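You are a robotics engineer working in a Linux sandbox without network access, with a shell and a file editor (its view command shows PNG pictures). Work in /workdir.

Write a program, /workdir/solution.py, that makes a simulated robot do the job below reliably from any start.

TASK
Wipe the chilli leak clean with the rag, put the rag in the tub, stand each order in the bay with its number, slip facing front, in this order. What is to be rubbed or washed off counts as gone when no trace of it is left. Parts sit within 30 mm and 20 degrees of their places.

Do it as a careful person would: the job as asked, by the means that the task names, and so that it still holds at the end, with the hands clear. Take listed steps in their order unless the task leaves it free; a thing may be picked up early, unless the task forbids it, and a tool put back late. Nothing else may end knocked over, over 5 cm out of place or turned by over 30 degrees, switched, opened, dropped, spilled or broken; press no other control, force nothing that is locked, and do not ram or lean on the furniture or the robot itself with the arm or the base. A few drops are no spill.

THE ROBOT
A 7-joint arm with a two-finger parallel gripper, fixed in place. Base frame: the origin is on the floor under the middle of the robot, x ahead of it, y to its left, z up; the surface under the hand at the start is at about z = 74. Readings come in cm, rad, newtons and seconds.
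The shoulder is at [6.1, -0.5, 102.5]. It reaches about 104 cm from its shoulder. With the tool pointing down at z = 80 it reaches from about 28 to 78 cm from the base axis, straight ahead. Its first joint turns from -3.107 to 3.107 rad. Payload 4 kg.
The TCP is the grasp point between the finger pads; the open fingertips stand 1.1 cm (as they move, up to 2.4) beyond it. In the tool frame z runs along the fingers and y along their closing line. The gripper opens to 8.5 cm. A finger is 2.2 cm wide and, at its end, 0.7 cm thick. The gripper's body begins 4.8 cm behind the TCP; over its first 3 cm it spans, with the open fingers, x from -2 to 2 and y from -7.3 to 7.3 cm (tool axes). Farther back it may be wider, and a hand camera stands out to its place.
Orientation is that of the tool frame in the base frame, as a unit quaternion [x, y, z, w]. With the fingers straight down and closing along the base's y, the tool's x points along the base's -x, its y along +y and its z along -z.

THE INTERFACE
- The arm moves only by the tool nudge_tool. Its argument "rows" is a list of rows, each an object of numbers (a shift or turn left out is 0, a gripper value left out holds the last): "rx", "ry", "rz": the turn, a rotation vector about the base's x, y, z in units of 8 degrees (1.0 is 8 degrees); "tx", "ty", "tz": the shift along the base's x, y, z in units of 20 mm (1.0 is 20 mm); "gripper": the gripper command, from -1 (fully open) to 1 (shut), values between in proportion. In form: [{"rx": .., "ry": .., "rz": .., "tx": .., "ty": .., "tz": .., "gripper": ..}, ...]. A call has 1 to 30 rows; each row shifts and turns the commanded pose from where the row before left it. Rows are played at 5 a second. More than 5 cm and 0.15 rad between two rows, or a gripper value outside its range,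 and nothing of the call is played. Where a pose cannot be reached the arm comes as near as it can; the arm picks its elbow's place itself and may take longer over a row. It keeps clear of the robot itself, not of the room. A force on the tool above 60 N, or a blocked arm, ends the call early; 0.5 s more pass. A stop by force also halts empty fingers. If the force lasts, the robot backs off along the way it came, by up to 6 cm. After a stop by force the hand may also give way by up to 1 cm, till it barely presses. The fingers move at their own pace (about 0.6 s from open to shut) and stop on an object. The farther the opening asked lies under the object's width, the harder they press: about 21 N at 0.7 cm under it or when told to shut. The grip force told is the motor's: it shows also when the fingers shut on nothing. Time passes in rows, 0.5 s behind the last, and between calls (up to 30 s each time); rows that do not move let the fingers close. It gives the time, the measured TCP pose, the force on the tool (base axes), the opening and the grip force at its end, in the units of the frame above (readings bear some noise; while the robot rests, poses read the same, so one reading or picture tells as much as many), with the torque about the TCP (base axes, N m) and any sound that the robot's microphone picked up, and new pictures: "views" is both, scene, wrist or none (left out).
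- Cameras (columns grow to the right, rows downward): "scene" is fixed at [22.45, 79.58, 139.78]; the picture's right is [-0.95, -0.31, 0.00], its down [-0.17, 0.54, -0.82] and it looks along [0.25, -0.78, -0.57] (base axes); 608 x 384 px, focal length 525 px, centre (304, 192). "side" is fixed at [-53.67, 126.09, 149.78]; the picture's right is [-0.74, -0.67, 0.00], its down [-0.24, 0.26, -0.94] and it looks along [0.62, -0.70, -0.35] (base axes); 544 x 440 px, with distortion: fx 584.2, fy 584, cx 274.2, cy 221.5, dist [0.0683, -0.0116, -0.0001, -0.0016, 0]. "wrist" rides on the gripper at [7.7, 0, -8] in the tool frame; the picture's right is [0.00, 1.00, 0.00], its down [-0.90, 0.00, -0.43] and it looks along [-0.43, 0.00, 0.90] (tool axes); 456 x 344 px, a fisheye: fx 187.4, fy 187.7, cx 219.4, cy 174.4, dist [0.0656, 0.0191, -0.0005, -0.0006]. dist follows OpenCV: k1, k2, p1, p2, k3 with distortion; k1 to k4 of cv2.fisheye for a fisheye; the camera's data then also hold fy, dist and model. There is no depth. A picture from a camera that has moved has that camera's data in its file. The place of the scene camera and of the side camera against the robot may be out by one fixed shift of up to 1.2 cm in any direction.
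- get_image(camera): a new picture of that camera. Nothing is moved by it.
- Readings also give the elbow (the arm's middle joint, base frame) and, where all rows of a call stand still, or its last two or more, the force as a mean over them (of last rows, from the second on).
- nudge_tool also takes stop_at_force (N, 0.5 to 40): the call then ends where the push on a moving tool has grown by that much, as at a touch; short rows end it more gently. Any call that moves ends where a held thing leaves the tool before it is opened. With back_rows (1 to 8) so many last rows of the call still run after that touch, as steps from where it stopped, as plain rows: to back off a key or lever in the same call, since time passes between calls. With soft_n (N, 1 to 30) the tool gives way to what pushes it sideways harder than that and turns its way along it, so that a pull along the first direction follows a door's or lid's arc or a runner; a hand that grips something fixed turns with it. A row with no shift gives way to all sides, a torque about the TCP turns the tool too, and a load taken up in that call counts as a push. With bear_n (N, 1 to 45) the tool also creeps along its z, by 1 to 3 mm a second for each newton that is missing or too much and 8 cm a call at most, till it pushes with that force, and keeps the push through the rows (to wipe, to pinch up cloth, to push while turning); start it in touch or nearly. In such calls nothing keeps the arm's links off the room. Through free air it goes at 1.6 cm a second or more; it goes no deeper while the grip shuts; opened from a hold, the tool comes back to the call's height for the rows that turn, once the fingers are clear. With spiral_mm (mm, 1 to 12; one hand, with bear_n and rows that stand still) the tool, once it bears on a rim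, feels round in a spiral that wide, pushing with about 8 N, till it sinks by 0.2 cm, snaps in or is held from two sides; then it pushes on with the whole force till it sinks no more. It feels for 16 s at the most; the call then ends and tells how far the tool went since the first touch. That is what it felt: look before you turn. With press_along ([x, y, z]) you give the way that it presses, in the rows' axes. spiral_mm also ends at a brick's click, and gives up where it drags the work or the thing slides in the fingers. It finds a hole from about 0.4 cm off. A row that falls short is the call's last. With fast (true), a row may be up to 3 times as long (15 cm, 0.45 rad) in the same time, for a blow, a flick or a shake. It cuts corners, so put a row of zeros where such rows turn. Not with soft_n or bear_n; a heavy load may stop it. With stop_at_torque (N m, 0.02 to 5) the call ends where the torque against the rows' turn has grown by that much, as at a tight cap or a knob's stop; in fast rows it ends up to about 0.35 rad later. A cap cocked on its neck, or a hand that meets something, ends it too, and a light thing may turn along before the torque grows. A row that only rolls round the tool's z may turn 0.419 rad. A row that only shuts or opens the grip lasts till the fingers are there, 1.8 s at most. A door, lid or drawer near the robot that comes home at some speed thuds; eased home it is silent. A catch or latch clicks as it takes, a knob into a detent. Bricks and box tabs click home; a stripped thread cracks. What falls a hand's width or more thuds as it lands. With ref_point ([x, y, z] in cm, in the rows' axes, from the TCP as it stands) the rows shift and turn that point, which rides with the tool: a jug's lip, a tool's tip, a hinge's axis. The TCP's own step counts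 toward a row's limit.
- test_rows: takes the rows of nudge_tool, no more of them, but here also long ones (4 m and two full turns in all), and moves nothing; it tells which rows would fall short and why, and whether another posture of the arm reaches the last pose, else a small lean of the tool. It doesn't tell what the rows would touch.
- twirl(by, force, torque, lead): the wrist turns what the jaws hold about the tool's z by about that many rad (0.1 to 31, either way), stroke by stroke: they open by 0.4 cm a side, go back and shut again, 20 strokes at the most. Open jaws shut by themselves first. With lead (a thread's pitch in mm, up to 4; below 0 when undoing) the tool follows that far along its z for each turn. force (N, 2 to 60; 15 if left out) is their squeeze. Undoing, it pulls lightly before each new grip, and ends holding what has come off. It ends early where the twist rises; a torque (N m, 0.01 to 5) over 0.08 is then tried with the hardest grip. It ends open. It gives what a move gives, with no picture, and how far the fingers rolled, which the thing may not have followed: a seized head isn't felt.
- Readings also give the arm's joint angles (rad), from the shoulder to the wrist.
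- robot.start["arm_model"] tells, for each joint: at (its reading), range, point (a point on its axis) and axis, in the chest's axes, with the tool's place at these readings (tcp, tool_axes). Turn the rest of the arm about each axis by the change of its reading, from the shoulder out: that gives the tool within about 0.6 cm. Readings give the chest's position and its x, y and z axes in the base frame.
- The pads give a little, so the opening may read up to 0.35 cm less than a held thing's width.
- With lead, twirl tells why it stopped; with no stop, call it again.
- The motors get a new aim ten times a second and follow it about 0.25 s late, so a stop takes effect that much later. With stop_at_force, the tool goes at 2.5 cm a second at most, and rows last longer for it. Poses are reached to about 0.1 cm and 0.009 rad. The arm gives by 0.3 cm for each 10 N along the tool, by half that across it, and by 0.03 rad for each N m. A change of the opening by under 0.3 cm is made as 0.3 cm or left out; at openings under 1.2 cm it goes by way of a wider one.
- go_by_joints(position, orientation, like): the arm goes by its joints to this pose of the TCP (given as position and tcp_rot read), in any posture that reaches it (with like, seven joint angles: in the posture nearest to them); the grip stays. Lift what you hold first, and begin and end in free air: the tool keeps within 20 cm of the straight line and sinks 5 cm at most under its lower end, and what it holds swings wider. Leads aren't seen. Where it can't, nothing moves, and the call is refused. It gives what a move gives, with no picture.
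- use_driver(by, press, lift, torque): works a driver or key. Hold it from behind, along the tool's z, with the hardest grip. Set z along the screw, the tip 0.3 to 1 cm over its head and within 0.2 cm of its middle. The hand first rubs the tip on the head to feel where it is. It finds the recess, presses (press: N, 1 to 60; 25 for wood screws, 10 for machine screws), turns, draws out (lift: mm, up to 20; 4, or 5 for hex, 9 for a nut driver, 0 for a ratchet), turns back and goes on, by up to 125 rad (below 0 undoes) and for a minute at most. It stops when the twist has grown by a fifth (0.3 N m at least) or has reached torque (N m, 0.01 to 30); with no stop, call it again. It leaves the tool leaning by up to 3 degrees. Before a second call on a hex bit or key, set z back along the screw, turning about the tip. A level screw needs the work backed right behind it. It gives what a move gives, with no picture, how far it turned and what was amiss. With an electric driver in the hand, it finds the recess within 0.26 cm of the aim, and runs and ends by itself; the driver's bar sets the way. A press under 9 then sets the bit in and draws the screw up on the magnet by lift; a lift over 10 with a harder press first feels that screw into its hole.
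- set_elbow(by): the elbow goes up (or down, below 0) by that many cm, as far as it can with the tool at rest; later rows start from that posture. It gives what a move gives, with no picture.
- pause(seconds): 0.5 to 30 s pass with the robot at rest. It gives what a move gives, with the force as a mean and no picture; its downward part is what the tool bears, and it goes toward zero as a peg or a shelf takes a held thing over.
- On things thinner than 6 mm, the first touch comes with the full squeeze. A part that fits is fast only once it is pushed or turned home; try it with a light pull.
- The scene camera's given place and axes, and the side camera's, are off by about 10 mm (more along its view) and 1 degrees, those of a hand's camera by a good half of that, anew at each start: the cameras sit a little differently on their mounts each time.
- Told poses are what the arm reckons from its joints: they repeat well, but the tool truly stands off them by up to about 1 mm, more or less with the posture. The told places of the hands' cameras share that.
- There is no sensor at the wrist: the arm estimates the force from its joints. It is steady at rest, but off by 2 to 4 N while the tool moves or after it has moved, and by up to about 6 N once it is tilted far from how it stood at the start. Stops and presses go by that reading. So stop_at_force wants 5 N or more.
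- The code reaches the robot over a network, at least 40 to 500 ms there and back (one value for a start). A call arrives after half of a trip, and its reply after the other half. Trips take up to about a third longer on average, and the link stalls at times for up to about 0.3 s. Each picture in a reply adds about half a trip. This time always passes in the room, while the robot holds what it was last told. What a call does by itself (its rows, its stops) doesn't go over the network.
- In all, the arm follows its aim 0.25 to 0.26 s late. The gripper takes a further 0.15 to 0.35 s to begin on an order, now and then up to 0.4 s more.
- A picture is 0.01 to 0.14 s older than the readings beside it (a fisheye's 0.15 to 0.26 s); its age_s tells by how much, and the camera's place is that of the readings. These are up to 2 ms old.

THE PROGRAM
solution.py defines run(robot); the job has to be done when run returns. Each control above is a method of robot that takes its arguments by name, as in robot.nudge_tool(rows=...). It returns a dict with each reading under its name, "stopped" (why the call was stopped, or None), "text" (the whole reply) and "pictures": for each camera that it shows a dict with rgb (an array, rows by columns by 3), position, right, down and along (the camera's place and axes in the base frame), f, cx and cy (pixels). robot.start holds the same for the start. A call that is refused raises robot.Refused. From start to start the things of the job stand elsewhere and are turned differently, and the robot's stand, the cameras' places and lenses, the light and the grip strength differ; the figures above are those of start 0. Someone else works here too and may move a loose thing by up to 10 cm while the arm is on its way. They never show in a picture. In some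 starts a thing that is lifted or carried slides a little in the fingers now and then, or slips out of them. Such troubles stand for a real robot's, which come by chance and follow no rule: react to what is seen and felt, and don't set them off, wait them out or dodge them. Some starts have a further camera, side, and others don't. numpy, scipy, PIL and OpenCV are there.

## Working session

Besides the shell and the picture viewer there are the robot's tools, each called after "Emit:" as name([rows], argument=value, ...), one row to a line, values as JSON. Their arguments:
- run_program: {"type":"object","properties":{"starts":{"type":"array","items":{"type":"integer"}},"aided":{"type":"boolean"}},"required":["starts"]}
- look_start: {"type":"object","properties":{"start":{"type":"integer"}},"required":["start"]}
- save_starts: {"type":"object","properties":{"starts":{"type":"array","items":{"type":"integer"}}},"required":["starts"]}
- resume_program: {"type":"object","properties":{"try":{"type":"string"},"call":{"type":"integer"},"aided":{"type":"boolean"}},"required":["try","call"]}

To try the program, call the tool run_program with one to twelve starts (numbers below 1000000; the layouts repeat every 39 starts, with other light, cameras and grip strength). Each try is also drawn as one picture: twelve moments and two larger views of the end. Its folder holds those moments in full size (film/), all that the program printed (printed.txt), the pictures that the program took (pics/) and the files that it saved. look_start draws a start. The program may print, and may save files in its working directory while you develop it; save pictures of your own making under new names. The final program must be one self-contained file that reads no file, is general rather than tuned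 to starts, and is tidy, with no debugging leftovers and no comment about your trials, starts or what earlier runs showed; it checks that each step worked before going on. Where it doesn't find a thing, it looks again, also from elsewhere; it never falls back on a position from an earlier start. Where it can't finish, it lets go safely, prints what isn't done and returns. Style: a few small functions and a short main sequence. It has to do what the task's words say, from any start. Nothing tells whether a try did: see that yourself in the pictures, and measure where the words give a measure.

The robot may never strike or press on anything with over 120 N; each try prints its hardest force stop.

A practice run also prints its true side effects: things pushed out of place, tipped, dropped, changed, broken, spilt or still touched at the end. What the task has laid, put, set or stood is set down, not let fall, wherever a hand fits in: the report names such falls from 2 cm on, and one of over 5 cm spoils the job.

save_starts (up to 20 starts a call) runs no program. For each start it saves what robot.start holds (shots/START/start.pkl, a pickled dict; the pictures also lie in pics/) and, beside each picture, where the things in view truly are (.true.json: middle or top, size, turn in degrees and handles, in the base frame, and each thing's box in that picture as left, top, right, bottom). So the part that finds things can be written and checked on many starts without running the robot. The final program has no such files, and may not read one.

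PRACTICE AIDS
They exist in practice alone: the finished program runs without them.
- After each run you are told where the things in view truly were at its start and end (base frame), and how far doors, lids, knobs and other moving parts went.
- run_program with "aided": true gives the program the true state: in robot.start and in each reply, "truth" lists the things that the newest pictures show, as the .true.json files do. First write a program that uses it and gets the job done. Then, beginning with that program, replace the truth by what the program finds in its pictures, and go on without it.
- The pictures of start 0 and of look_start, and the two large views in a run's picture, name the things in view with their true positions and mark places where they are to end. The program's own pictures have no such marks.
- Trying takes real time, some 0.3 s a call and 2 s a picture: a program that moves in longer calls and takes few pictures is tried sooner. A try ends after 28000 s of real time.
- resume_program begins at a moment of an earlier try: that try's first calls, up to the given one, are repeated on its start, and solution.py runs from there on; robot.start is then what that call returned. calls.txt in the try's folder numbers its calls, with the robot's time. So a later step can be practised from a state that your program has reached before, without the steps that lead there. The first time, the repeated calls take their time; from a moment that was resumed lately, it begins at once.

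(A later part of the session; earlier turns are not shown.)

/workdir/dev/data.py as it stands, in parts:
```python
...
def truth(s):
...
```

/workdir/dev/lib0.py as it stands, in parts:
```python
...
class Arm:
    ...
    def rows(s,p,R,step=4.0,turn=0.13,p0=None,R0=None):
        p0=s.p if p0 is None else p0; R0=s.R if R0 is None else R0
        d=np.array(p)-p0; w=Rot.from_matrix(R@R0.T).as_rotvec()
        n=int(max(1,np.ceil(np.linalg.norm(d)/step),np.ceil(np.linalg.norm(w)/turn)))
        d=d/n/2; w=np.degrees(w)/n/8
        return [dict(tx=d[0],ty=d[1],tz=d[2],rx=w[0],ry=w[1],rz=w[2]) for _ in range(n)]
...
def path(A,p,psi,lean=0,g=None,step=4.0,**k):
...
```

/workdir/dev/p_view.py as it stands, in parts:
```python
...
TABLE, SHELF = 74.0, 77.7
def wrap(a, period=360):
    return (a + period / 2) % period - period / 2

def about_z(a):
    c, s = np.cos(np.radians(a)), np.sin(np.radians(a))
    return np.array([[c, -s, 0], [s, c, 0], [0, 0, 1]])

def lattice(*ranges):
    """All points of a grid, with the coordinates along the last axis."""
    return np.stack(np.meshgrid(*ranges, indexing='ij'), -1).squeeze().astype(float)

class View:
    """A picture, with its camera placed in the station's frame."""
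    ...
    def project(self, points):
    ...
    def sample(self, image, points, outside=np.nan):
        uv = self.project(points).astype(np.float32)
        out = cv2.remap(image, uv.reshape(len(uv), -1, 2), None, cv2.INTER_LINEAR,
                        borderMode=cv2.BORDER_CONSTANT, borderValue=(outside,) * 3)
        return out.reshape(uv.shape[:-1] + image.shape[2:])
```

View /workdir/dev/a.png

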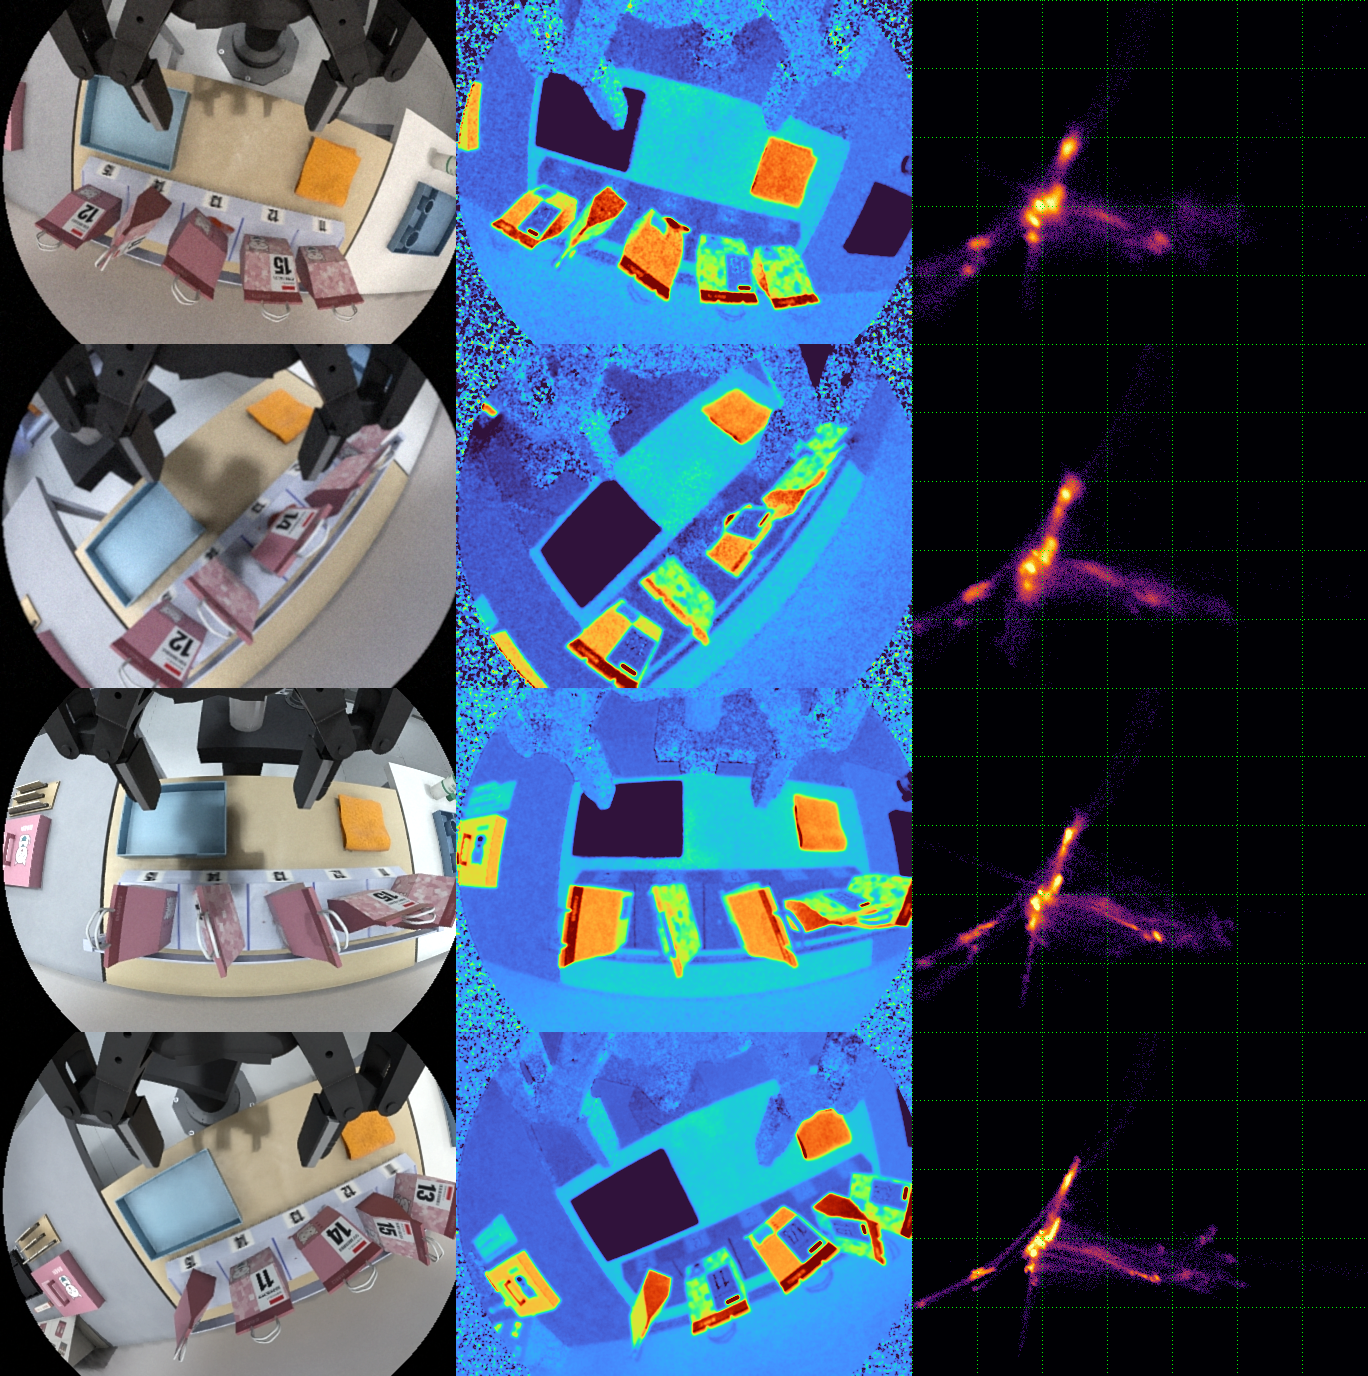

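```bash
cd /workdir; python3 - <<'E'
import pickle,numpy as np
from scipy.spatial.transform import Rotation
np.set_printoptions(precision=2,suppress=True,linewidth=160)
seen=set()
for s in range(40):
    st=pickle.load(open(f'shots/{s}/start.pkl','rb')); P=st['pictures']['wrist']; R=Rotation.from_quat(st['tcp_rot']).as_matrix()
    k=(str(np.round((P['position']-st['position'])@R,1)+0),str(np.round(P['along']@R,2)+0),P['rgb'].shape,P['f'],P['cx'],P['cy'],st['pictures']['scene']['rgb'].shape,st['pictures']['scene']['f'],st['pictures']['scene'].get('model'))
    if k not in seen: print(s,k); seen.add(k)
print(st.keys())
E
cat > dev/p_bags.py <<'E'
from p_station import *
WIDE, DEEP, BOX, GABLE, TALL, FOLD = 4.8, 2.8, 6.0, 13.0, 15.2, 0.4

def ground(x):
    return np.where(np.asarray(x) > -7.5, SHELF, TABLE)

def colour(view):
    red, green, blue = np.moveaxis(view.log, -1, 0)
    m = red - green + 0.45 * (blue - green)
    lit = red > np.percentile(red, 75) - 1.15
    lit[int(view.lens['cy'] + 48):] = False
    view.known = lit
    view.redness = m - np.median(m[lit])
    view.pink = (np.clip((view.redness - 0.11) / 0.07, -1, 1) * lit).astype(np.float32)

def outline(corners, cuts=4):
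    c = np.array(corners, float)
    return np.concatenate([np.linspace(a, b, cuts, endpoint=False) for a, b in zip(c, np.roll(c, -1, 0))])

def ring(depth, z):
    return outline([(depth, WIDE, z), (depth, -WIDE, z), (-depth, -WIDE, z), (-depth, WIDE, z)])

def face(y, z):
    """Point on the slanting face that bears the slip."""
    y, z = np.broadcast_arrays(y, z)
    return np.stack([-np.interp(z, [BOX, GABLE], [DEEP, FOLD]), y, z], -1)

def parts():
    return [np.concatenate([ring(DEEP, 0), ring(DEEP, BOX), ring(FOLD, GABLE)]),
            np.concatenate([ring(FOLD, GABLE), ring(FOLD, TALL)]),
            outline(face([4.6, -0.2, -0.2, 4.6], [BOX, BOX, GABLE, GABLE]))]
BODY, BAND, SLIP = parts()
SLIP_NORMAL = np.array([-(GABLE - BOX), 0, DEEP - FOLD]) / np.hypot(GABLE - BOX, DEEP - FOLD)

def on_bag(pose, points):
    return points @ about_z(pose[2]).T + [pose[0], pose[1], ground(pose[0])]

def facing(view, pose):
    ray = view.eye - on_bag(pose, SLIP.mean(0))
    return about_z(pose[2]) @ SLIP_NORMAL @ ray / np.linalg.norm(ray)

def draw(view, pose, canvas=None):
    """The bag as the view would show it: 1 where it is pink, 2 on its slip."""
    canvas = np.zeros(view.pink.shape, np.uint8) if canvas is None else canvas
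    for part, ink in ((BODY, 1), (BAND, 1), (SLIP, 2))[:3 if facing(view, pose) > 0 else 2]:
        cv2.fillConvexPoly(canvas, cv2.convexHull(np.int32(view.project(on_bag(pose, part)) * 16)), ink, shift=4)
    return canvas

def distance(view, pose):
    return np.linalg.norm(view.eye[:2] - pose[:2])

def draw_all(view, poses):
    canvas = np.zeros(view.pink.shape, np.uint8)
    for pose in sorted(poses, key=lambda p: -distance(view, p)):
        draw(view, pose, canvas)
    return canvas

def fit_bag(views, pose, others, size=1.0):
    maps = []
    for view in views:
        near = draw_all(view, [p for p in others if distance(view, p) < distance(view, pose)])
        far = draw_all(view, [p for p in others if distance(view, p) >= distance(view, pose)])
        open_ = view.pink * (near == 0)
        maps.append((open_ * (far != 1), -open_ * (far == 1)))
    def loss(p):
        total = 0
        for view, (pink, white) in zip(views, maps):
            canvas = draw(view, p)
            x, y, w, h = cv2.boundingRect(canvas)
            box = np.s_[y:y + h, x:x + w]
            total += pink[box][canvas[box] == 1].sum() + white[box][canvas[box] == 2].sum()
        return -total
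    simplex = pose + size * np.array([[-.3, -.3, -3], [.7, 0, 0], [0, .7, 0], [0, 0, 7]])
    best = minimize(loss, pose, method='Nelder-Mead', options=dict(initial_simplex=simplex, xatol=0.1, fatol=np.inf))
    return best.x, -best.fun

def ridges(views):
    """Likely places and turns of the bags' folds, the likeliest first."""
    cells = lattice(np.arange(-36, 12, 0.5), np.arange(-42, 42, 0.5), [0])
    cells[..., 2] = ground(cells[..., 0]) + TALL - 0.8
    band = np.array([v.sample(np.where(v.known, v.redness.clip(0, 0.5), np.nan), cells) for v in views])
    seen = np.isfinite(band)
    votes = np.where(seen, band - 0.25, 0).sum(0) / (seen.sum(0) + 1)
    scores = []
    for yaw in range(-90, 90, 6):
        x, y, _ = abs(np.moveaxis(lattice(np.arange(-8, 8.1, 0.5), np.arange(-8, 8.1, 0.5), [0]) @ about_z(yaw), -1, 0))
        line, around = (x < 0.5) & (y < WIDE), (x < 2.5) & (y < WIDE + 2)
        scores.append(cv2.filter2D(votes, -1, line / line.sum() - 0.5 * around / around.sum()))
    scores = np.array(scores)
    for _ in range(8):
        k, i, j = np.unravel_index(scores.argmax(), scores.shape)
        yield np.array([*cells[i, j, :2], -90 + 6 * k]), scores.max()
        scores[:, np.linalg.norm(cells[..., :2] - cells[i, j, :2], axis=-1) < 5.5] = -1
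E
cat > dev/t5.py <<'E'
import sys,time; sys.path.insert(0,'dev')
from p_bags import *; from data import *; import pickle
np.set_printoptions(precision=1,suppress=True,linewidth=160)
C=pickle.load(open('dev/calib.pkl','rb'))
for s,g in C.items():
    L=pickle.load(open(f'runs/007_start{s}/log.pkl','rb')); o,h,b=truth(s)
    T={n:np.array([*(((o+Rz(h)@[p[0],p[1],0])-[g[0],g[1],0])@Rz(g[2]))[:2],p[2]+h-g[2]]) for n,p in b.items()}
    V=[View(p,g[:3],g[3:]) for p in L]
    for v in V: colour(v)
    t=time.time()
    R=list(ridges(V)); print(s,np.array([r[1]*100 for r in R]))
    P=[r[0] for r in R[:5]]
    def err(p): 
        n=min(T,key=lambda n:np.linalg.norm(T[n][:2]-p[:2])); e=p-T[n]; e[2]=wrap(e[2]); return e
    print('  ',*[err(p) for p in P])
    for i in range(5):
        c=[fit_bag(V,P[i]+[0,0,k],P[:i]+P[i+1:]) for k in (0,180)]
        P[i]=max(c,key=lambda c:c[1])[0]
    for i in range(5): P[i]=fit_bag(V,P[i],P[:i]+P[i+1:],.5)[0]
    print('  ',*[err(p) for p in P],round(time.time()-t,1))
E
python3 dev/t5.py
```

```text
0 ('[ 7.7  0.  -8. ]', '[-0.43  0.    0.9 ]', (344, 456, 3), 187.4, 219.4, 174.4, (384, 608, 3), 525.2, None)
1 ('[ 7.7  0.  -8. ]', '[-0.43  0.    0.9 ]', (344, 456, 3), 187.4, 219.4, 174.4, (384, 608, 3), 527.5, None)
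2 ('[ 7.7  0.  -8. ]', '[-0.43  0.    0.9 ]', (344, 456, 3), 187.4, 219.4, 174.4, (384, 608, 3), 493.7, None)
4 ('[ 7.7  0.  -8.1]', '[-0.43  0.    0.9 ]', (344, 456, 3), 187.4, 219.4, 174.4, (384, 608, 3), 469.8, None)
6 ('[ 7.7  0.  -8. ]', '[-0.43  0.    0.9 ]', (344, 456, 3), 187.4, 219.4, 174.4, (384, 608, 3), 478.2, None)
8 ('[ 7.7  0.  -8.1]', '[-0.43  0.    0.9 ]', (344, 456, 3), 187.4, 219.4, 174.4, (384, 608, 3), 527.5, None)
9 ('[ 7.7  0.  -8.1]', '[-0.43  0.    0.9 ]', (344, 456, 3), 187.4, 219.4, 174.4, (384, 608, 3), 425.3, None)
10 ('[ 7.5  0.  -7.6]', '[-0.43  0.    0.9 ]', (344, 456, 3), 187.4, 219.4, 174.4, (384, 608, 3), 527.5, None)
11 ('[ 7.7  0.  -8. ]', '[-0.43  0.    0.9 ]', (344, 456, 3), 187.4, 219.4, 174.4, (384, 608, 3), 463.0, None)
12 ('[ 7.7  0.  -8. ]', '[-0.43  0.    0.9 ]', (344, 456, 3), 187.4, 219.4, 174.4, (384, 608, 3), 460.4, None)
13 ('[ 7.7  0.  -8. ]', '[-0.43  0.    0.9 ]', (344, 456, 3), 187.4, 219.4, 174.4, (384, 608, 3), 435.1, None)
14 ('[ 7.7  0.  -8. ]', '[-0.43  0.    0.9 ]', (344, 456, 3), 187.4, 219.4, 174.4, (384, 608, 3), 468.6, None)
15 ('[ 7.9  0.  -7.9]', '[-0.43  0.    0.9 ]', (344, 456, 3), 187.4, 219.4, 174.4, (384, 608, 3), 468.9, None)
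17 ('[ 7.7  0.  -8. ]', '[-0.43  0.    0.9 ]', (344, 456, 3), 187.4, 219.4, 174.4, (384, 608, 3), 446.3, None)
19 ('[ 7.7  0.  -8. ]', '[-0.43  0.    0.9 ]', (344, 456, 3), 187.4, 219.4, 174.4, (384, 608, 3), 486.6, None)
21 ('[ 7.7  0.  -8. ]', '[-0.43  0.    0.9 ]', (344, 456, 3), 187.4, 219.4, 174.4, (384, 608, 3), 464.0, None)
22 ('[ 7.7  0.  -8. ]', '[-0.43  0.    0.9 ]', (344, 456, 3), 187.4, 219.4, 174.4, (384, 608, 3), 455.6, None)
23 ('[ 7.7  0.  -8. ]', '[-0.43  0.    0.9 ]', (344, 456, 3), 187.4, 219.4, 174.4, (384, 608, 3), 356.5, None)
25 ('[ 7.7  0.  -8.1]', '[-0.43  0.    0.9 ]', (344, 456, 3), 187.4, 219.4, 174.4, (384, 608, 3), 444.0, None)
26 ('[ 7.7  0.  -8.1]', '[-0.43  0.    0.9 ]', (344, 456, 3), 187.4, 219.4, 174.4, (384, 608, 3), 440.4, None)
27 ('[ 7.7  0.  -8. ]', '[-0.43  0.    0.9 ]', (344, 456, 3), 187.4, 219.4, 174.4, (384, 608, 3), 464.7, None)
29 ('[ 7.7  0.  -8. ]', '[-0.43  0.    0.9 ]', (344, 456, 3), 187.4, 219.4, 174.4, (384, 608, 3), 494.1, None)
32 ('[ 7.7  0.  -8. ]', '[-0.43  0.    0.9 ]', (344, 456, 3), 187.4, 219.4, 174.4, (384, 608, 3), 463.1, None)
33 ('[ 7.7  0.  -8. ]', '[-0.43  0.    0.9 ]', (344, 456, 3), 187.4, 219.4, 174.4, (384, 608, 3), 399.4, None)
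36 ('[ 7.7  0.  -8. ]', '[-0.43  0.    0.9 ]', (344, 456, 3), 187.4, 219.4, 174.4, (384, 608, 3), 456.7, None)
37 ('[ 7.7  0.  -8. ]', '[-0.43  0.    0.9 ]', (344, 456, 3), 187.4, 219.4, 174.4, (384, 608, 3), 508.9, None)
39 ('[ 7.7  0.  -8. ]', '[-0.43  0.    0.9 ]', (344, 456, 3), 187.4, 219.4, 174.4, (384, 608, 3), 471.9, None)
dict_keys(['stopped', 'text', 'time', 'position', 'tcp_rot', 'contact_force', 'torque', 'grip_width', 'finger_force', 'joint angles', 'elbow', 'chest position', 'chest axes', 'pictures', 'arm_model'])
1 [15.3 14.5 14.4 13.7 13.5  6.1  5.5  5.4]
   [-0.1  0.2 -1.2] [ 0.   0.1 -0.2] [ -0.2   0.2 177.8] [  0.   -0.3 179.8] [ -0.3   0.1 177.8]
   [-0.1 -0.  -1. ] [ 0.   0.  -1.1] [-0.  -0.1  0.9] [-0.   0.1 -1.3] [-0.2  0.  -0. ] 1.3
2 [16.  14.1 13.5 12.3 12.1  8.7  7.6  3.8]
   [-0.1  0.1 -5. ] [-0.1  0.1 -4. ] [0.1 0.2 1. ] [ 0.3 -0.1 -3. ] [ 0.1 -0.2 -4. ]
   [ 0.2 -0.4  0.2] [ 0.2 -0.1  0.5] [ 0.2 -0.1 -0.4] [ 0.1 -0.1 -1. ] [ 0.1 -0.1  0.6] 1.3
3 [15.8 15.4 14.7 13.4 13.   7.6  6.3  5.9]
   [   0.     0.1 -178. ] [  -0.3    0.1 -179. ] [-0.3 -0.  -5. ] [-0.3 -0.  -1. ] [   0.3   -0.3 -178. ]
   [0.  0.  1.2] [ 0.1  0.1 -1.3] [-0.1  0.1  0.5] [-0.1 -0.1  1.5] [-0.  -0.   0.3] 1.2
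5 [16.  14.4 14.3 12.5 11.6  7.3  6.2  6. ]
   [  -0.5    0.3 -176.2] [-0.3 -0.1 -1.2] [-0.3  0.2 -0.2] [-0.2  0.2 -3.2] [-0.5  0.  -1.2]
   [ 0.  -0.   0.7] [-0.   0.   1.8] [0.1 0.1 0.1] [0.  0.1 0.5] [-0.   0.1  1. ] 1.4
9 [16.5 16.3 14.7 12.4  9.5  5.   4.4  3.7]
   [  -0.2   -0.3 -176.9] [-0.1  0.3 -4.9] [-0.1  0.   1.1] [ 0.2  0.2 -5.9] [ -0.2   0.1 177.1]
   [0.2 0.2 0.2] [-0.1  0.2  2.1] [ 0.2  0.1 -0.2] [0.2 0.  0.6] [0.1 0.2 0.7] 1.3
11 [16.8 16.2 15.6 15.2 13.3 11.  10.4  8.4]
   [ 0.2 -0.2  1. ] [ 0.1 -0.2  1. ] [ 0.2 -0.4  4. ] [-0.1 -0.1  2. ] [   0.3   -0.2 -179. ]
   [ 0.2 -0.2  1.8] [ 0.3 -0.3  2.1] [ 0.2 -0.3  0.3] [ 0.2 -0.2  1.8] [ 0.3 -0.1  0.7] 1.4
15 [16.9 15.4 15.3 12.6 11.7 10.5 10.   9.4]
   [0.1 0.1 6.1] [-0.2  0.2 -3.9] [ 0.   0.  -0.9] [0.4 0.1 1.1] [ 0.3  0.4 -2.9]
   [ 0.5 -0.1 -0.1] [0.2 0.  0.3] [0.1 0.  0.7] [ 0.3 -0.1  1.9] [0.3 0.  0.2] 1.3
24 [16.1 16.  15.1 11.9 10.6  5.7  5.3  4.8]
   [-0.2 -0.2 -1.3] [  0.3  -0.2 178.7] [-0.1 -0.3 -1.3] [-0.4 -0.2  1.7] [-0.  -0.6 -0.3]
   [-0.2 -0.4 -0.9] [ 0.1 -0.2 -0. ] [ 0.  -0.2  0.7] [-0.3 -0.3  1.3] [-0.3 -0.5  0.9] 1.3
30 [16.5 16.3 13.8 11.9 10.8  5.8  5.2  4.9]
   [0.1 0.1 3. ] [   0.1   -0.  -179. ] [  0.3   0.6 177. ] [ 0.1  0.5 -3. ] [ 0.2  0.1 -1. ]
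   [ 0.3  0.2 -0.4] [ 0.3  0.3 -0. ] [ 0.3  0.2 -0. ] [ 0.3  0.1 -0.1] [0.1 0.2 2.1] 1.2
34 [15.9 15.5 13.6 12.7  8.4  6.3  4.8  4.3]
   [ 0.  -0.1 -0.9] [   0.4    0.  -178.9] [ 0.  -0.1  5.1] [ 0.2 -0.3  1.1] [   0.1   -0.2 -178.9]
   [ 0.2  0.  -0.1] [0.2 0.  1.9] [ 0.2 -0.1  1.2] [ 0.2 -0.1  0.7] [ 0.4 -0.3  0.5] 1.3
35 [15.8 15.3 12.7 12.6 10.9  7.2  6.1  6.1]
   [-0.2  0.5 -2.9] [-0.1  0.2 -2.9] [   0.1    0.3 -178.9] [ 0.1  0.2 -0.9] [-0.3  0.2 -4.9]
   [-0.1  0.2  1.5] [0.1 0.3 1.1] [0.1 0.3 0.4] [0.1 0.  1.7] [0.1 0.1 0.9] 1.2
38 [15.  13.3 12.9 12.  11.2  9.9  8.6  8.5]
   [0.  0.1 2.9] [-0.4  0.1  8.9] [0.1 0.3 0.9] [-0.   0.1  0.9] [-0.   0.3  3.9]
   [-0.1  0.1  1.6] [-0.1  0.2  2.7] [-0.   0.2  0.7] [-0.1  0.1  1. ] [0.  0.2 0.3] 1.4
```

```bash
cd /workdir; cat > dev/t6.py <<'E'
import sys,time; sys.path.insert(0,'dev')
from p_bags import *; from data import *; import pickle
np.set_printoptions(precision=1,suppress=True,linewidth=160)
C=pickle.load(open('dev/calib.pkl','rb'))
D={}; rows=[]
for s,g in C.items():
    L=pickle.load(open(f'runs/007_start{s}/log.pkl','rb')); o,h,b=truth(s)
    T={n:np.array([*(((o+Rz(h)@[p[0],p[1],0])-[g[0],g[1],0])@Rz(g[2]))[:2],p[2]+h-g[2]]) for n,p in sorted(b.items())}
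    V=[View(p,g[:3],g[3:]) for p in L]
    for v in V: colour(v)
    P=list(T.values())
    for i in range(5): P[i]=fit_bag(V,P[i],P[:i]+P[i+1:],.5)[0]
    D[s]=P
    row=[]
    zz,yy=np.meshgrid(np.arange(14,5,-.08),np.arange(5.4,-1.5,-.075),indexing='ij')
    for i in range(5):
        q=[facing(v,P[i])/np.linalg.norm(v.eye-on_bag(P[i],SLIP.mean(0)))*v.sample(v.known.astype(np.float32),on_bag(P[i],SLIP)[:,None],0).min() for v in V]
        v=V[np.argmax(q)]
        row.append(v.sample(v.lens['rgb'],on_bag(P[i],face(yy,zz)),0))
    for y in BAY_Y:
        t,u=np.meshgrid(np.linspace(-.25,1.25,zz.shape[0]),np.arange(4,-4,-.05),indexing='ij')
        X=np.stack([-6-3*t,y+u,77.7-3.7*t],-1)
        v=max(V,key=lambda v:(lambda r:(r@[-.78,0,.63])/(r@r))(v.eye-[-7.5,y,76])*v.sample(v.known.astype(np.float32),X[::20,::20],0).min())
        row.append(v.sample(v.lens['rgb'],X,0))
    rows.append(np.hstack(row))
pickle.dump(D,open('dev/bags.pkl','wb'))
cv2.imwrite('dev/a.png',np.clip(np.vstack(rows)[...,::-1]*1.4,0,255))
E
python3 dev/t6.py
```

```text
[ WARN:0@5.682] global loadsave.cpp:1063 imwrite_ Unsupported depth image for selected encoder is fallbacked to CV_8U.
```

View /workdir/dev/a.png

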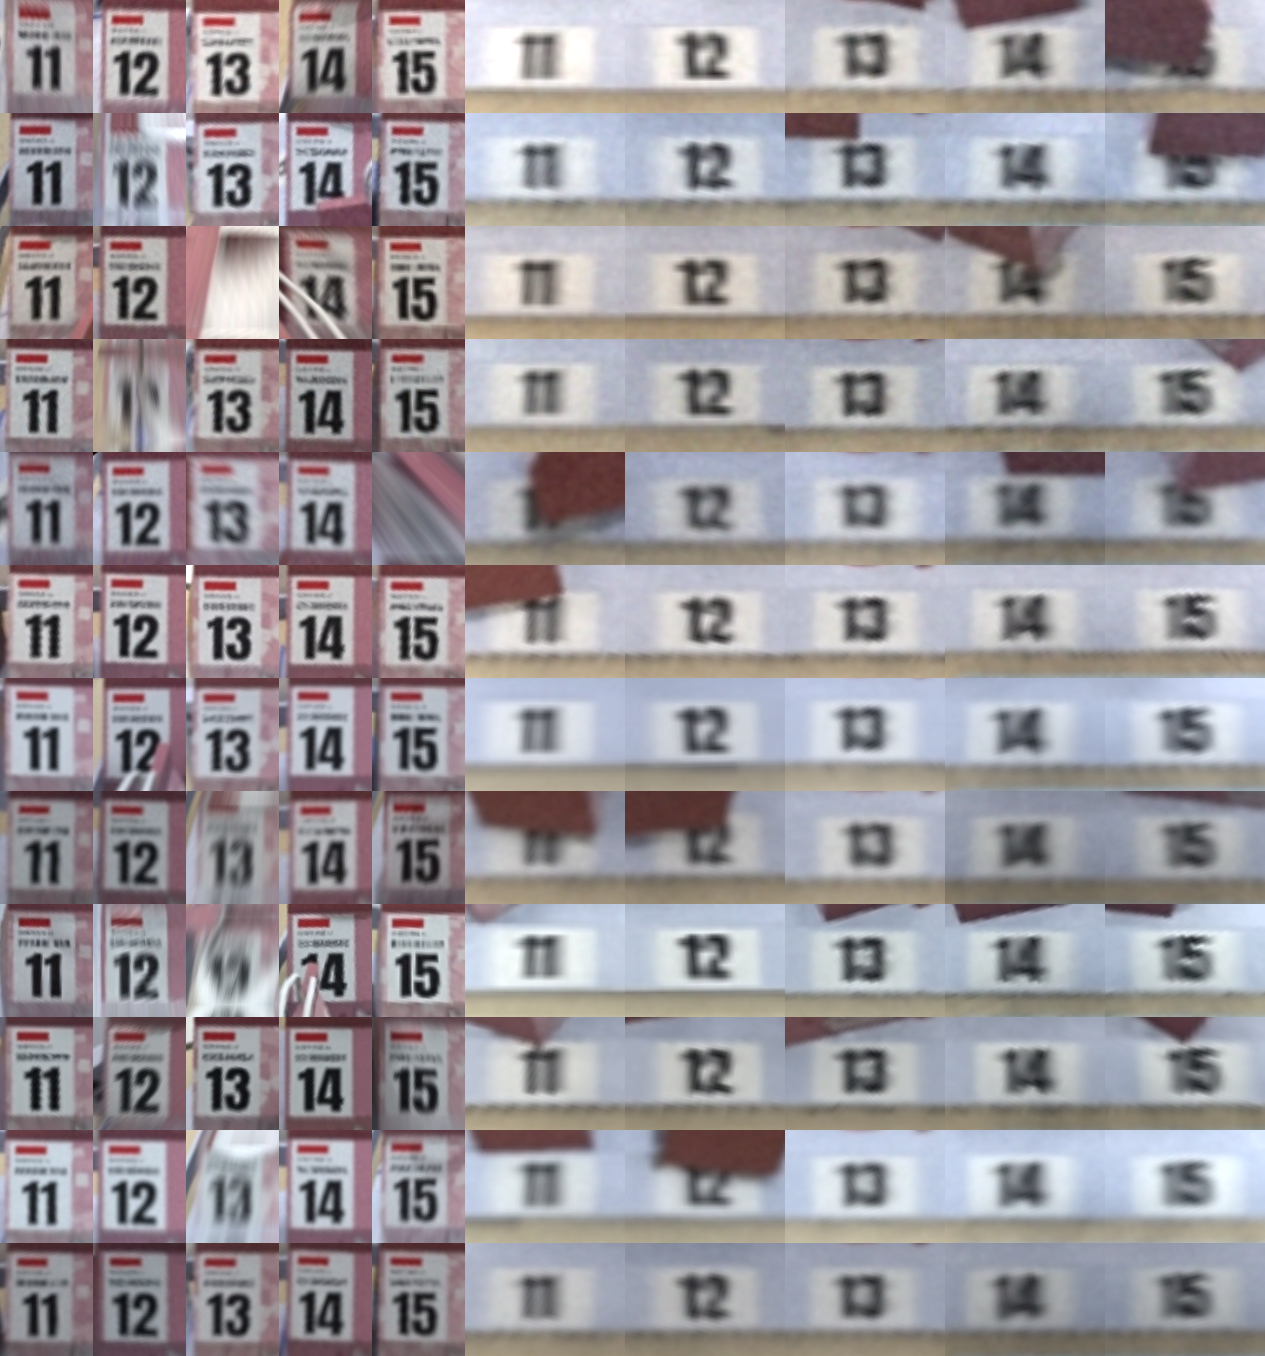

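```bash
cd /workdir; cat > dev/t7.py <<'E'
import sys,time; sys.path.insert(0,'dev')
from p_bags import *; from data import *; import pickle
C=pickle.load(open('dev/calib.pkl','rb')); D=pickle.load(open('dev/bags.pkl','rb'))
A=[[] for _ in range(5)]
zz,yy=np.meshgrid(np.arange(10.6,5.6,-.05),np.arange(5.0,-0.6,-.05),indexing='ij')
for s,g in C.items():
    L=pickle.load(open(f'runs/007_start{s}/log.pkl','rb'))
    V=[View(p,g[:3],g[3:]) for p in L]
    for v in V: colour(v)
    P=D[s]
    for i in range(5):
        for v in V:
            X=on_bag(P[i],face(yy,zz)); q=facing(v,P[i])/np.linalg.norm(v.eye-X[50,50])
            if q>0.021 and v.sample(v.known.astype(np.float32),X,0).mean()>.6:
                im=v.sample(v.lens['rgb'][...,1].astype(np.float32),X,0); A[i].append(im/np.percentile(im,85))
out=[]
for a in A:
    ref=np.median(a,0).astype(np.float32)
    for it in range(3):
        al=[]
        for im in a:
            M=np.eye(2,3,dtype=np.float32); mask=np.zeros(im.shape,np.uint8); mask[10:-8,10:-10]=1
            try: cc,M=cv2.findTransformECC(ref,im.astype(np.float32),M,cv2.MOTION_AFFINE,(3,50,1e-4),mask,5)
            except: continue
            if cc>.9: al.append(cv2.warpAffine(im,M,im.shape[::-1],flags=cv2.INTER_LINEAR|cv2.WARP_INVERSE_MAP,borderMode=cv2.BORDER_REPLICATE))
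        ref=np.mean(al,0).astype(np.float32)
    print(len(a),len(al)); out.append(ref)
    dark=ref<.6; dark[:12]=0; dark[-8:]=0; dark[:,:12]=0; dark[:,-12:]=0
    r=np.where(dark.sum(1)>3)[0]; c=np.where(dark.sum(0)>3)[0]; print(zz[r[[0,-1]],0],yy[0,c[[0,-1]]])
np.save('dev/glyphs.npy',out)
cv2.imwrite('dev/a.png',cv2.resize(np.clip(np.hstack(out)*220,0,255).astype(np.uint8),None,fx=2.5,fy=2.5))
E
python3 dev/t7.py
```

```text
18 17
[10.    6.65] [3.5 1. ]
11 7
[9.95 6.05] [3.75 0.6 ]
10 10
[9.95 6.55] [3.8  0.65]
20 18
[10.    6.05] [4.4 0.6]
19 19
[10.   6.6] [3.75 0.6 ]
```

View /workdir/dev/a.png

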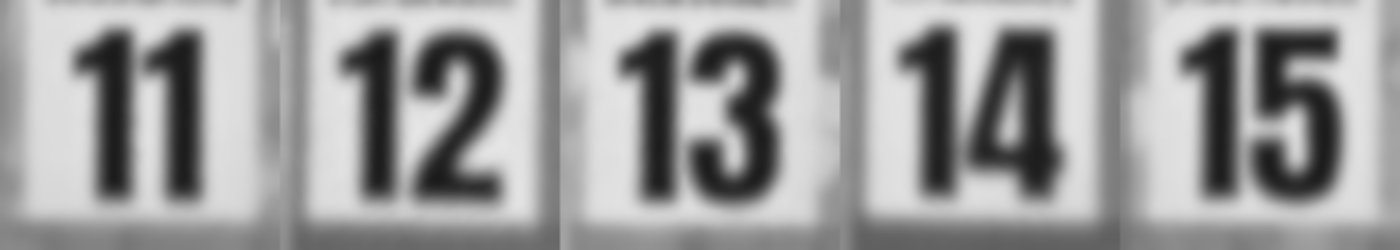

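```bash
cd /workdir; python3 - <<'E'
import numpy as np,cv2
G=np.load('dev/glyphs.npy')
rows=['']*13
for g in G:
    c=g[12:81,21:91]; c=(0.98-c)/(0.98-0.15)
    c=cv2.resize(c,(16,13),interpolation=cv2.INTER_AREA)
    for i in range(13): rows[i]+=''.join('.+#'[int(np.clip(round(v*2),0,2))] for v in c[i])+' '
print('\n'.join(r.rstrip() for r in rows))
open('dev/art.txt','w').write('\n'.join(r.rstrip() for r in rows))
E
cat > dev/p_read.py <<'E'
from p_bags import *
ART = open('/workdir/dev/art.txt').read()
NUMBERS = range(11, 16)
GLYPHS = np.array([['#+.'.index(c) for c in word] for word in ART.split()], np.float32).reshape(13, 5, 16).swapaxes(0, 1)

def likeness(view, centre, right, up):
    """How well each number matches the print on a patch with this centre and these half sides."""
    best = np.zeros(len(GLYPHS))
    for stretch in (0.9, 1, 1.1):
        for slant in (-0.1, 0, 0.1):
            v, u = np.moveaxis(lattice(np.arange(-24, 25) / 13, np.arange(-26, 27) / 16), -1, 0)[..., None]
            patch = view.sample(np.exp(view.log[..., 1]), centre + (u + slant * v) * right - stretch * v * up, 0)
            for i, glyph in enumerate(GLYPHS):
                big = cv2.resize(np.pad(glyph, 1, constant_values=2), None, fx=2, fy=2)
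                best[i] = max(best[i], cv2.matchTemplate(patch, cv2.GaussianBlur(big, (0, 0), BLUR), cv2.TM_CCOEFF_NORMED).max())
    return best
BLUR=1.3
def read_slip(view, pose):
    centre, right, top = on_bag(pose, face([2.2, 0.45, 2.2], [8.3, 8.3, 10]))
    return likeness(view, centre, right - centre, top - centre)
E
cat > dev/t8.py <<'E'
import sys,time; sys.path.insert(0,'dev')
from p_read import *; from data import *; import pickle, p_read
np.set_printoptions(precision=2,suppress=True,linewidth=160)
C=pickle.load(open('dev/calib.pkl','rb')); D=pickle.load(open('dev/bags.pkl','rb'))
R=[];Q=[]
for s,g in C.items():
    L=pickle.load(open(f'runs/007_start{s}/log.pkl','rb'))
    V=[View(p,g[:3],g[3:]) for p in L]
    for v in V: colour(v)
    P=D[s]
    for i in range(5):
        for v in V:
            f=facing(v,P[i])
            if f>0.1:
                l=read_slip(v,P[i]); o=np.sort(l); R.append((f,np.linalg.norm(v.eye-on_bag(P[i],SLIP.mean(0))),o[-1],o[-1]-o[-2],l.argmax()==i))
    M=[]
    for y in BAY_Y:
        c=np.array([-7.7,y,75.6]); l=np.array([likeness(v,c,np.array([0,-1.3,0]),np.array([.72,0,.89])) for v in V])
        w=(l.max(1)-.7).clip(0)**2; M.append(w@l/(w.sum()+1e-9))
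    M=np.array(M); print(s,M.argmax(1),M.diagonal(),M.diagonal()-(M-np.eye(5)).max(1),linear_sum_assignment(-M)[1])
R=np.array(R)
for lo,hi in ((0,.6),(.6,.7),(.7,.75),(.75,.8),(.8,.85),(.85,.9),(.9,1)):
    m=(R[:,2]>lo)&(R[:,2]<=hi); print(lo,m.sum(),R[m,4].mean().round(2),'margin ok',np.percentile(R[m&(R[:,4]==1),3],[5,50]),'bad',R[m&(R[:,4]==0),3].max(initial=0).round(2),'facing',np.percentile(R[m,0],[5,50]))
E
python3 dev/t8.py
```

```text
....++++..++++.. ...+++...+++++.. ...+++..++++++.. ..++#+...++##++. ...+#+.++#####+.
..++###+++###+.. .++##+..+#####+. .++##+.+######+. .+###+...+####+. .+###+.+######+.
..+####++####+.. ++###+.+##+++##+ +####+++##++###+ ++###+...+####+. .+###+.+##++++..
..++###++++##+.. .++##+++##+.+##+ .++##++++++.+##+ ..+##+..+##+##+. .++##+.+##+++...
....+##+..+##+.. ..+##++++++.+##+ ..+##+.....+###+ ..+##+..+#++##+. ..+##+.+######+.
....+##+..+##+.. ..+##+.....++##+ ..+##+....+###+. ..+##+..+#++##+. ..+##+.+###+###+
....+##+..+##+.. ..+##+.....+##+. ..+##+....+###+. ..+##+.+#+++##+. ..+##+..+++.+##+
....+##+..+##+.. ..+##+....+##+.. ..+##+.....+###+ ..+##+++#+.+##+. ..+##+......+##+
....+##+..+##+.. ..+##+...+##+... ..+##+++++..+##+ ..+##+++#+++##++ ..+##+++++..+##+
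....+##+..+##+.. ..+##+..+##+.... ..+##+++##+.+##+ ..+##++########+ ..+##+++##+.+##+
....+##+..+##+.. ..+##+.+###++++. ..+##+++##++###+ ..+##++++++####+ ..+##+++##++###+
....+##+..+##+.. ..+##+++######++ ..+##+.+######+. ..+##+.....+##+. ..+##+++######+.
....++++..++++.. ..++++.+++++++++ ..++++..++##++.. ...+++.....++++. ...+++..++++++..
1 [0 1 2 3 0] [0.83 0.81 0.85 0.84 0.  ] [0.15 0.06 0.05 0.08 0.  ] [0 1 2 3 4]
2 [0 1 2 3 0] [0.82 0.83 0.81 0.85 0.  ] [0.13 0.07 0.01 0.08 0.  ] [0 1 2 3 4]
3 [0 1 2 3 4] [0.83 0.82 0.85 0.76 0.77] [0.14 0.07 0.04 0.06 0.09] [0 1 2 3 4]
5 [0 1 2 3 4] [0.83 0.82 0.85 0.84 0.76] [0.14 0.06 0.04 0.08 0.07] [0 1 2 3 4]
9 [0 1 2 3 0] [0.   0.82 0.84 0.82 0.  ] [0.   0.06 0.04 0.08 0.  ] [0 1 2 3 4]
11 [0 1 2 3 4] [0.81 0.82 0.85 0.84 0.77] [0.09 0.07 0.04 0.08 0.1 ] [0 1 2 3 4]
15 [0 1 2 3 4] [0.82 0.82 0.84 0.84 0.78] [0.14 0.07 0.05 0.09 0.07] [0 1 2 3 4]
24 [0 0 2 3 4] [0.   0.   0.84 0.83 0.76] [0.   0.   0.04 0.08 0.04] [0 1 2 3 4]
30 [0 1 2 3 4] [0.85 0.83 0.83 0.84 0.78] [0.16 0.07 0.02 0.08 0.11] [0 1 2 3 4]
34 [0 1 2 3 4] [0.82 0.82 0.85 0.85 0.77] [0.14 0.07 0.04 0.08 0.09] [0 1 2 3 4]
35 [0 0 2 3 4] [0.81 0.58 0.84 0.83 0.75] [ 0.13 -0.18  0.04  0.07  0.02] [0 1 2 3 4]
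38 [0 1 2 3 4] [0.83 0.82 0.84 0.83 0.75] [0.14 0.07 0.04 0.07 0.04] [0 1 2 3 4]
0 42 0.24 margin ok [0.   0.03] bad 0.11 facing [0.11 0.75]
0.6 11 0.55 margin ok [0.   0.07] bad 0.12 facing [0.15 0.31]
0.7 12 0.75 margin ok [0.02 0.06] bad 0.11 facing [0.15 0.31]
0.75 18 0.78 margin ok [0.01 0.08] bad 0.05 facing [0.13 0.29]
0.8 20 1.0 margin ok [0.04 0.08] bad 0.0 facing [0.21 0.34]
0.85 23 1.0 margin ok [0.06 0.09] bad 0.0 facing [0.23 0.36]
0.9 286 1.0 margin ok [0.09 0.14] bad 0.0 facing [0.32 0.68]
```

```bash
cd /workdir; for s in 5 30 35 9; do echo == $s; cut -c1-230 runs/007_start$s/printed.txt | sed 's/None F \[[^]]*\] w [0-9.]*//' ; done; python3 -c "
import pickle;st=pickle.load(open('shots/0/start.pkl','rb'));print(st['arm_model'])"
```

```text
== 5
[-0.635, 0.332, -1.171, 1.36, 0.305, 1.644, 2.649]
None [-0.002, 0.028, -0.157, 1.595, 0.003, 1.52, 1.744] [-18.04         0.         111.96       108.80470005   0.1599042 ] 5.5
run [-22.  -25.4 104.  105.    0. ] err [ 0.1  0.1  0.1  0.2 -0.3]  q [-0.32  0.1   0.35  1.78 -0.04  1.26  2.51] el 144.31 t 8.3
run [-22.   -7.4 104.  105.    0. ] err [ 0.1 -0.2 -0.   0.1 -0. ]  q [-0.03 -0.04  0.06  1.92  0.    1.26  1.92] el 144.51 t 10.7
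run [-24.8  18.  100.9   0.   40. ] err [-0.2  0.1  0.  -0.   0.2]  q [-0.37 -0.24 -1.45  2.25  0.63  0.68 -1.57] el 143.2 t 19.6
run [-10.4  26.  102.3   0.   15. ] err [ 0.   0.1 -0.1 -0.2 -0.1]  q [-1.86 -0.46 -2.29  1.51 -0.24  1.09 -0.44] el 139.89 t 22.0
run [-10.4   9.  102.3   0.   15. ] err [-0.  -0.   0.  -0.1 -0.1]  q [-2.02 -0.21 -2.22  1.81 -0.14  0.95 -0.17] el 143.54 t 24.4
run [-10.4  -9.  102.3   0.   15. ] err [ 0.1 -0.   0.1  0.   0.1]  q [-2.42 -0.15 -2.1   1.88 -0.26  0.95  0.43] el 144.0 t 26.1
run [-10.4 -26.  102.3   0.   15. ] err [ 0.  -0.1 -0.1  0.2 -0.1]  q [-2.97 -0.37 -2.04  1.71 -0.59  1.14  1.1 ] el 141.51 t 27.8
== 30
[0.969, 0.157, -0.052, 1.384, 0.009, 1.599, 2.122]
None [0.257, 0.021, 0.11, 1.602, -0.005, 1.518, 1.752] [-17.98         0.         111.97       108.71156297   0.15983257] 5.3
run [-22.  -25.4 104.  105.    0. ] err [ 0.1  0.1 -0.   0.3  0. ]  q [-0.19  0.11  0.49  1.78 -0.05  1.27  2.54] el 144.3 t 8.5
run [-22.   -7.4 104.  105.    0. ] err [ 0.  -0.2  0.  -0.3 -0.2]  q [ 0.11 -0.05  0.19  1.93  0.01  1.26  1.91] el 144.49 t 11.3
run [-24.8  18.  100.9   0.   40. ] err [ 0.1  0.  -0.1  0.2  0.1]  q [ 0.83  0.   -0.5   2.26  0.9   0.92 -1.91] el 144.6 t 20.2
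run [-10.4  26.  102.3   0.   15. ] err [-0.2  0.1  0.1 -0.1 -0.3]  q [ 0.39  0.41 -0.57  1.52  0.46  1.15 -1.07] el 141.19 t 23.2
run [-10.4   9.  102.3   0.   15. ] err [0.1 0.1 0.  0.1 0.3]  q [-0.04  0.17 -0.53  1.82  0.25  0.96 -0.6 ] el 144.0 t 26.0
run [-10.4  -9.  102.3   0.   15. ] err [-0.  -0.  -0.1 -0.3 -0.2]  q [-0.44  0.09 -0.33  1.89 -0.01  0.91  0.12] el 144.4 t 28.2
run [-10.4 -26.  102.3   0.   15. ] err [ 0.   0.   0.  -0.1 -0.1]  q [-0.79  0.22 -0.25  1.72 -0.1   0.98  0.6 ] el 143.52 t 30.2
== 35
[2.037, -0.677, 1.306, 1.415, 0.684, 1.855, 2.567]
None [0.304, 0.016, 0.157, 1.606, -0.002, 1.517, 1.754] [-1.80300000e+01 -3.00000000e-02  1.11990000e+02  1.08964841e+02
 -1.19958017e-01] 7.3
run [-22.  -25.4 104.  105.    0. ] err [ 0.1  0.1  0.  -0.2  0.1]  q [-0.15  0.12  0.54  1.77 -0.06  1.28  2.53] el 144.22 t 9.9
run [-22.   -7.4 104.  105.    0. ] err [ 0.1 -0.   0.   0.2  0. ]  q [ 0.15 -0.05  0.23  1.93  0.01  1.26  1.92] el 144.5 t 12.2
run [-24.8  18.  100.9   0.   40. ] err [-0.1 -0.   0.   0.2 -0. ]  q [ 0.86 -0.01 -0.47  2.26  0.9   0.92 -1.91] el 144.51 t 20.7
run [-10.4  26.  102.3   0.   15. ] err [-0.1  0.1  0.1  0.1  0.1]  q [ 0.42  0.4  -0.52  1.52  0.44  1.13 -1.05] el 141.29 t 23.2
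run [-10.4   9.  102.3   0.   15. ] err [ 0.   0.  -0.1  0.1  0.1]  q [ 0.    0.16 -0.48  1.82  0.24  0.96 -0.58] el 144.0 t 25.5
run [-10.4  -9.  102.3   0.   15. ] err [-0.  -0.1  0.1 -0.3 -0.1]  q [-0.39  0.08 -0.27  1.89 -0.02  0.92  0.13] el 144.39 t 27.2
run [-10.4 -26.  102.3   0.   15. ] err [ 0.  -0.  -0.  -0.2 -0.1]  q [-0.73  0.22 -0.17  1.73 -0.13  0.98  0.62] el 143.61 t 28.6
== 9
[0.063, 0.154, 0.382, 1.396, -0.058, 1.6, -2.826]
None [0.354, 0.201, -0.035, 1.396, 0.009, 1.541, -1.751] [-1.80300000e+01  0.00000000e+00  1.11960000e+02 -7.79821086e+01
 -5.51530190e-02] 6.3
run [-24.7  18.2 100.9 -15.   40. ] err [-0.   0.   0.1 -0.1 -0.1]  q [ 1.06  0.36 -0.3   1.81  0.88  1.2  -2.04] el 141.99 t 9.6
run [-24.7   0.2 100.9 -15.   40. ] err [-0. -0. -0.  0. -0.]  q [ 0.85 -0.02 -0.22  2.28  0.9   0.91 -1.91] el 144.51 t 12.1
run [-25.2 -16.8 101.  -45.   35. ] err [ 0.  -0.   0.  -0.1  0.1]  q [ 0.59 -0.13  0.03  2.31  0.76  0.97 -1.79] el 144.19 t 14.5
run [ -8.8 -22.2 102.3 -45.   15. ] err [ 0.   0.  -0.   0.   0.1]  q [ 0.17  0.27  0.27  1.66  0.12  1.02 -0.75] el 143.02 t 17.1
run [ -8.8  -5.2 102.3 -45.   15. ] err [ 0.1 -0.1  0.1  0.1  0.1]  q [ 0.5   0.33  0.19  1.58  0.19  1.13 -1.18] el 142.29 t 19.9
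run [ -8.8  12.8 102.3 -45.   15. ] err [-0.1  0.1 -0.  -0.1 -0.2]  q [ 0.77  0.55  0.14  1.23  0.19  1.34 -1.48] el 138.41 t 22.3
run [ -8.8  29.8 102.3 -45.   15. ] err [ 0.1 -0.  -0.1  0.1 -0.2]  q [ 0.92  0.93  0.14  0.5   0.15  1.73 -1.6 ] el 127.7 t 24.6
{'at': [0.23003, 0.40265, 0.84073, 1.50727, -0.30247, 1.36642, -2.51031], 'range': [[-3.05433, 3.05433], [-2.19911, 2.19911], [-3.05433, 3.05433], [0.03491, 2.53073], [-3.05433, 3.05433], [-2.04204, 2.04204], [-3.05433, 3.05433]], 'point': [[6.0, 0.0, -12.84], [6.12, -0.52, 0.0], [14.29, 0.74, 19.36], [22.65, 3.13, 38.52], [39.45, -8.42, 34.12], [47.82, -14.53, 31.98], [47.84, -14.53, 15.23]], 'axis': [[0.0, 0.0, 1.0], [-0.2281, 0.9736, 0.0], [-0.3815, -0.0894, -0.92], [0.5153, 0.8057, -0.292], [-0.7901, 0.5787, 0.2024], [0.5908, 0.8068, -0.0003], [-0.0003, 0.0005, 1.0]], 'slides': [False, False, False, False, False, False, False], 'tcp': [47.84, -14.54, 1.03], 'tool_axes': [[-1.0, 0.0008, -0.0003], [0.0008, 1.0, -0.0005], [0.0003, -0.0005, -1.0]]}
```

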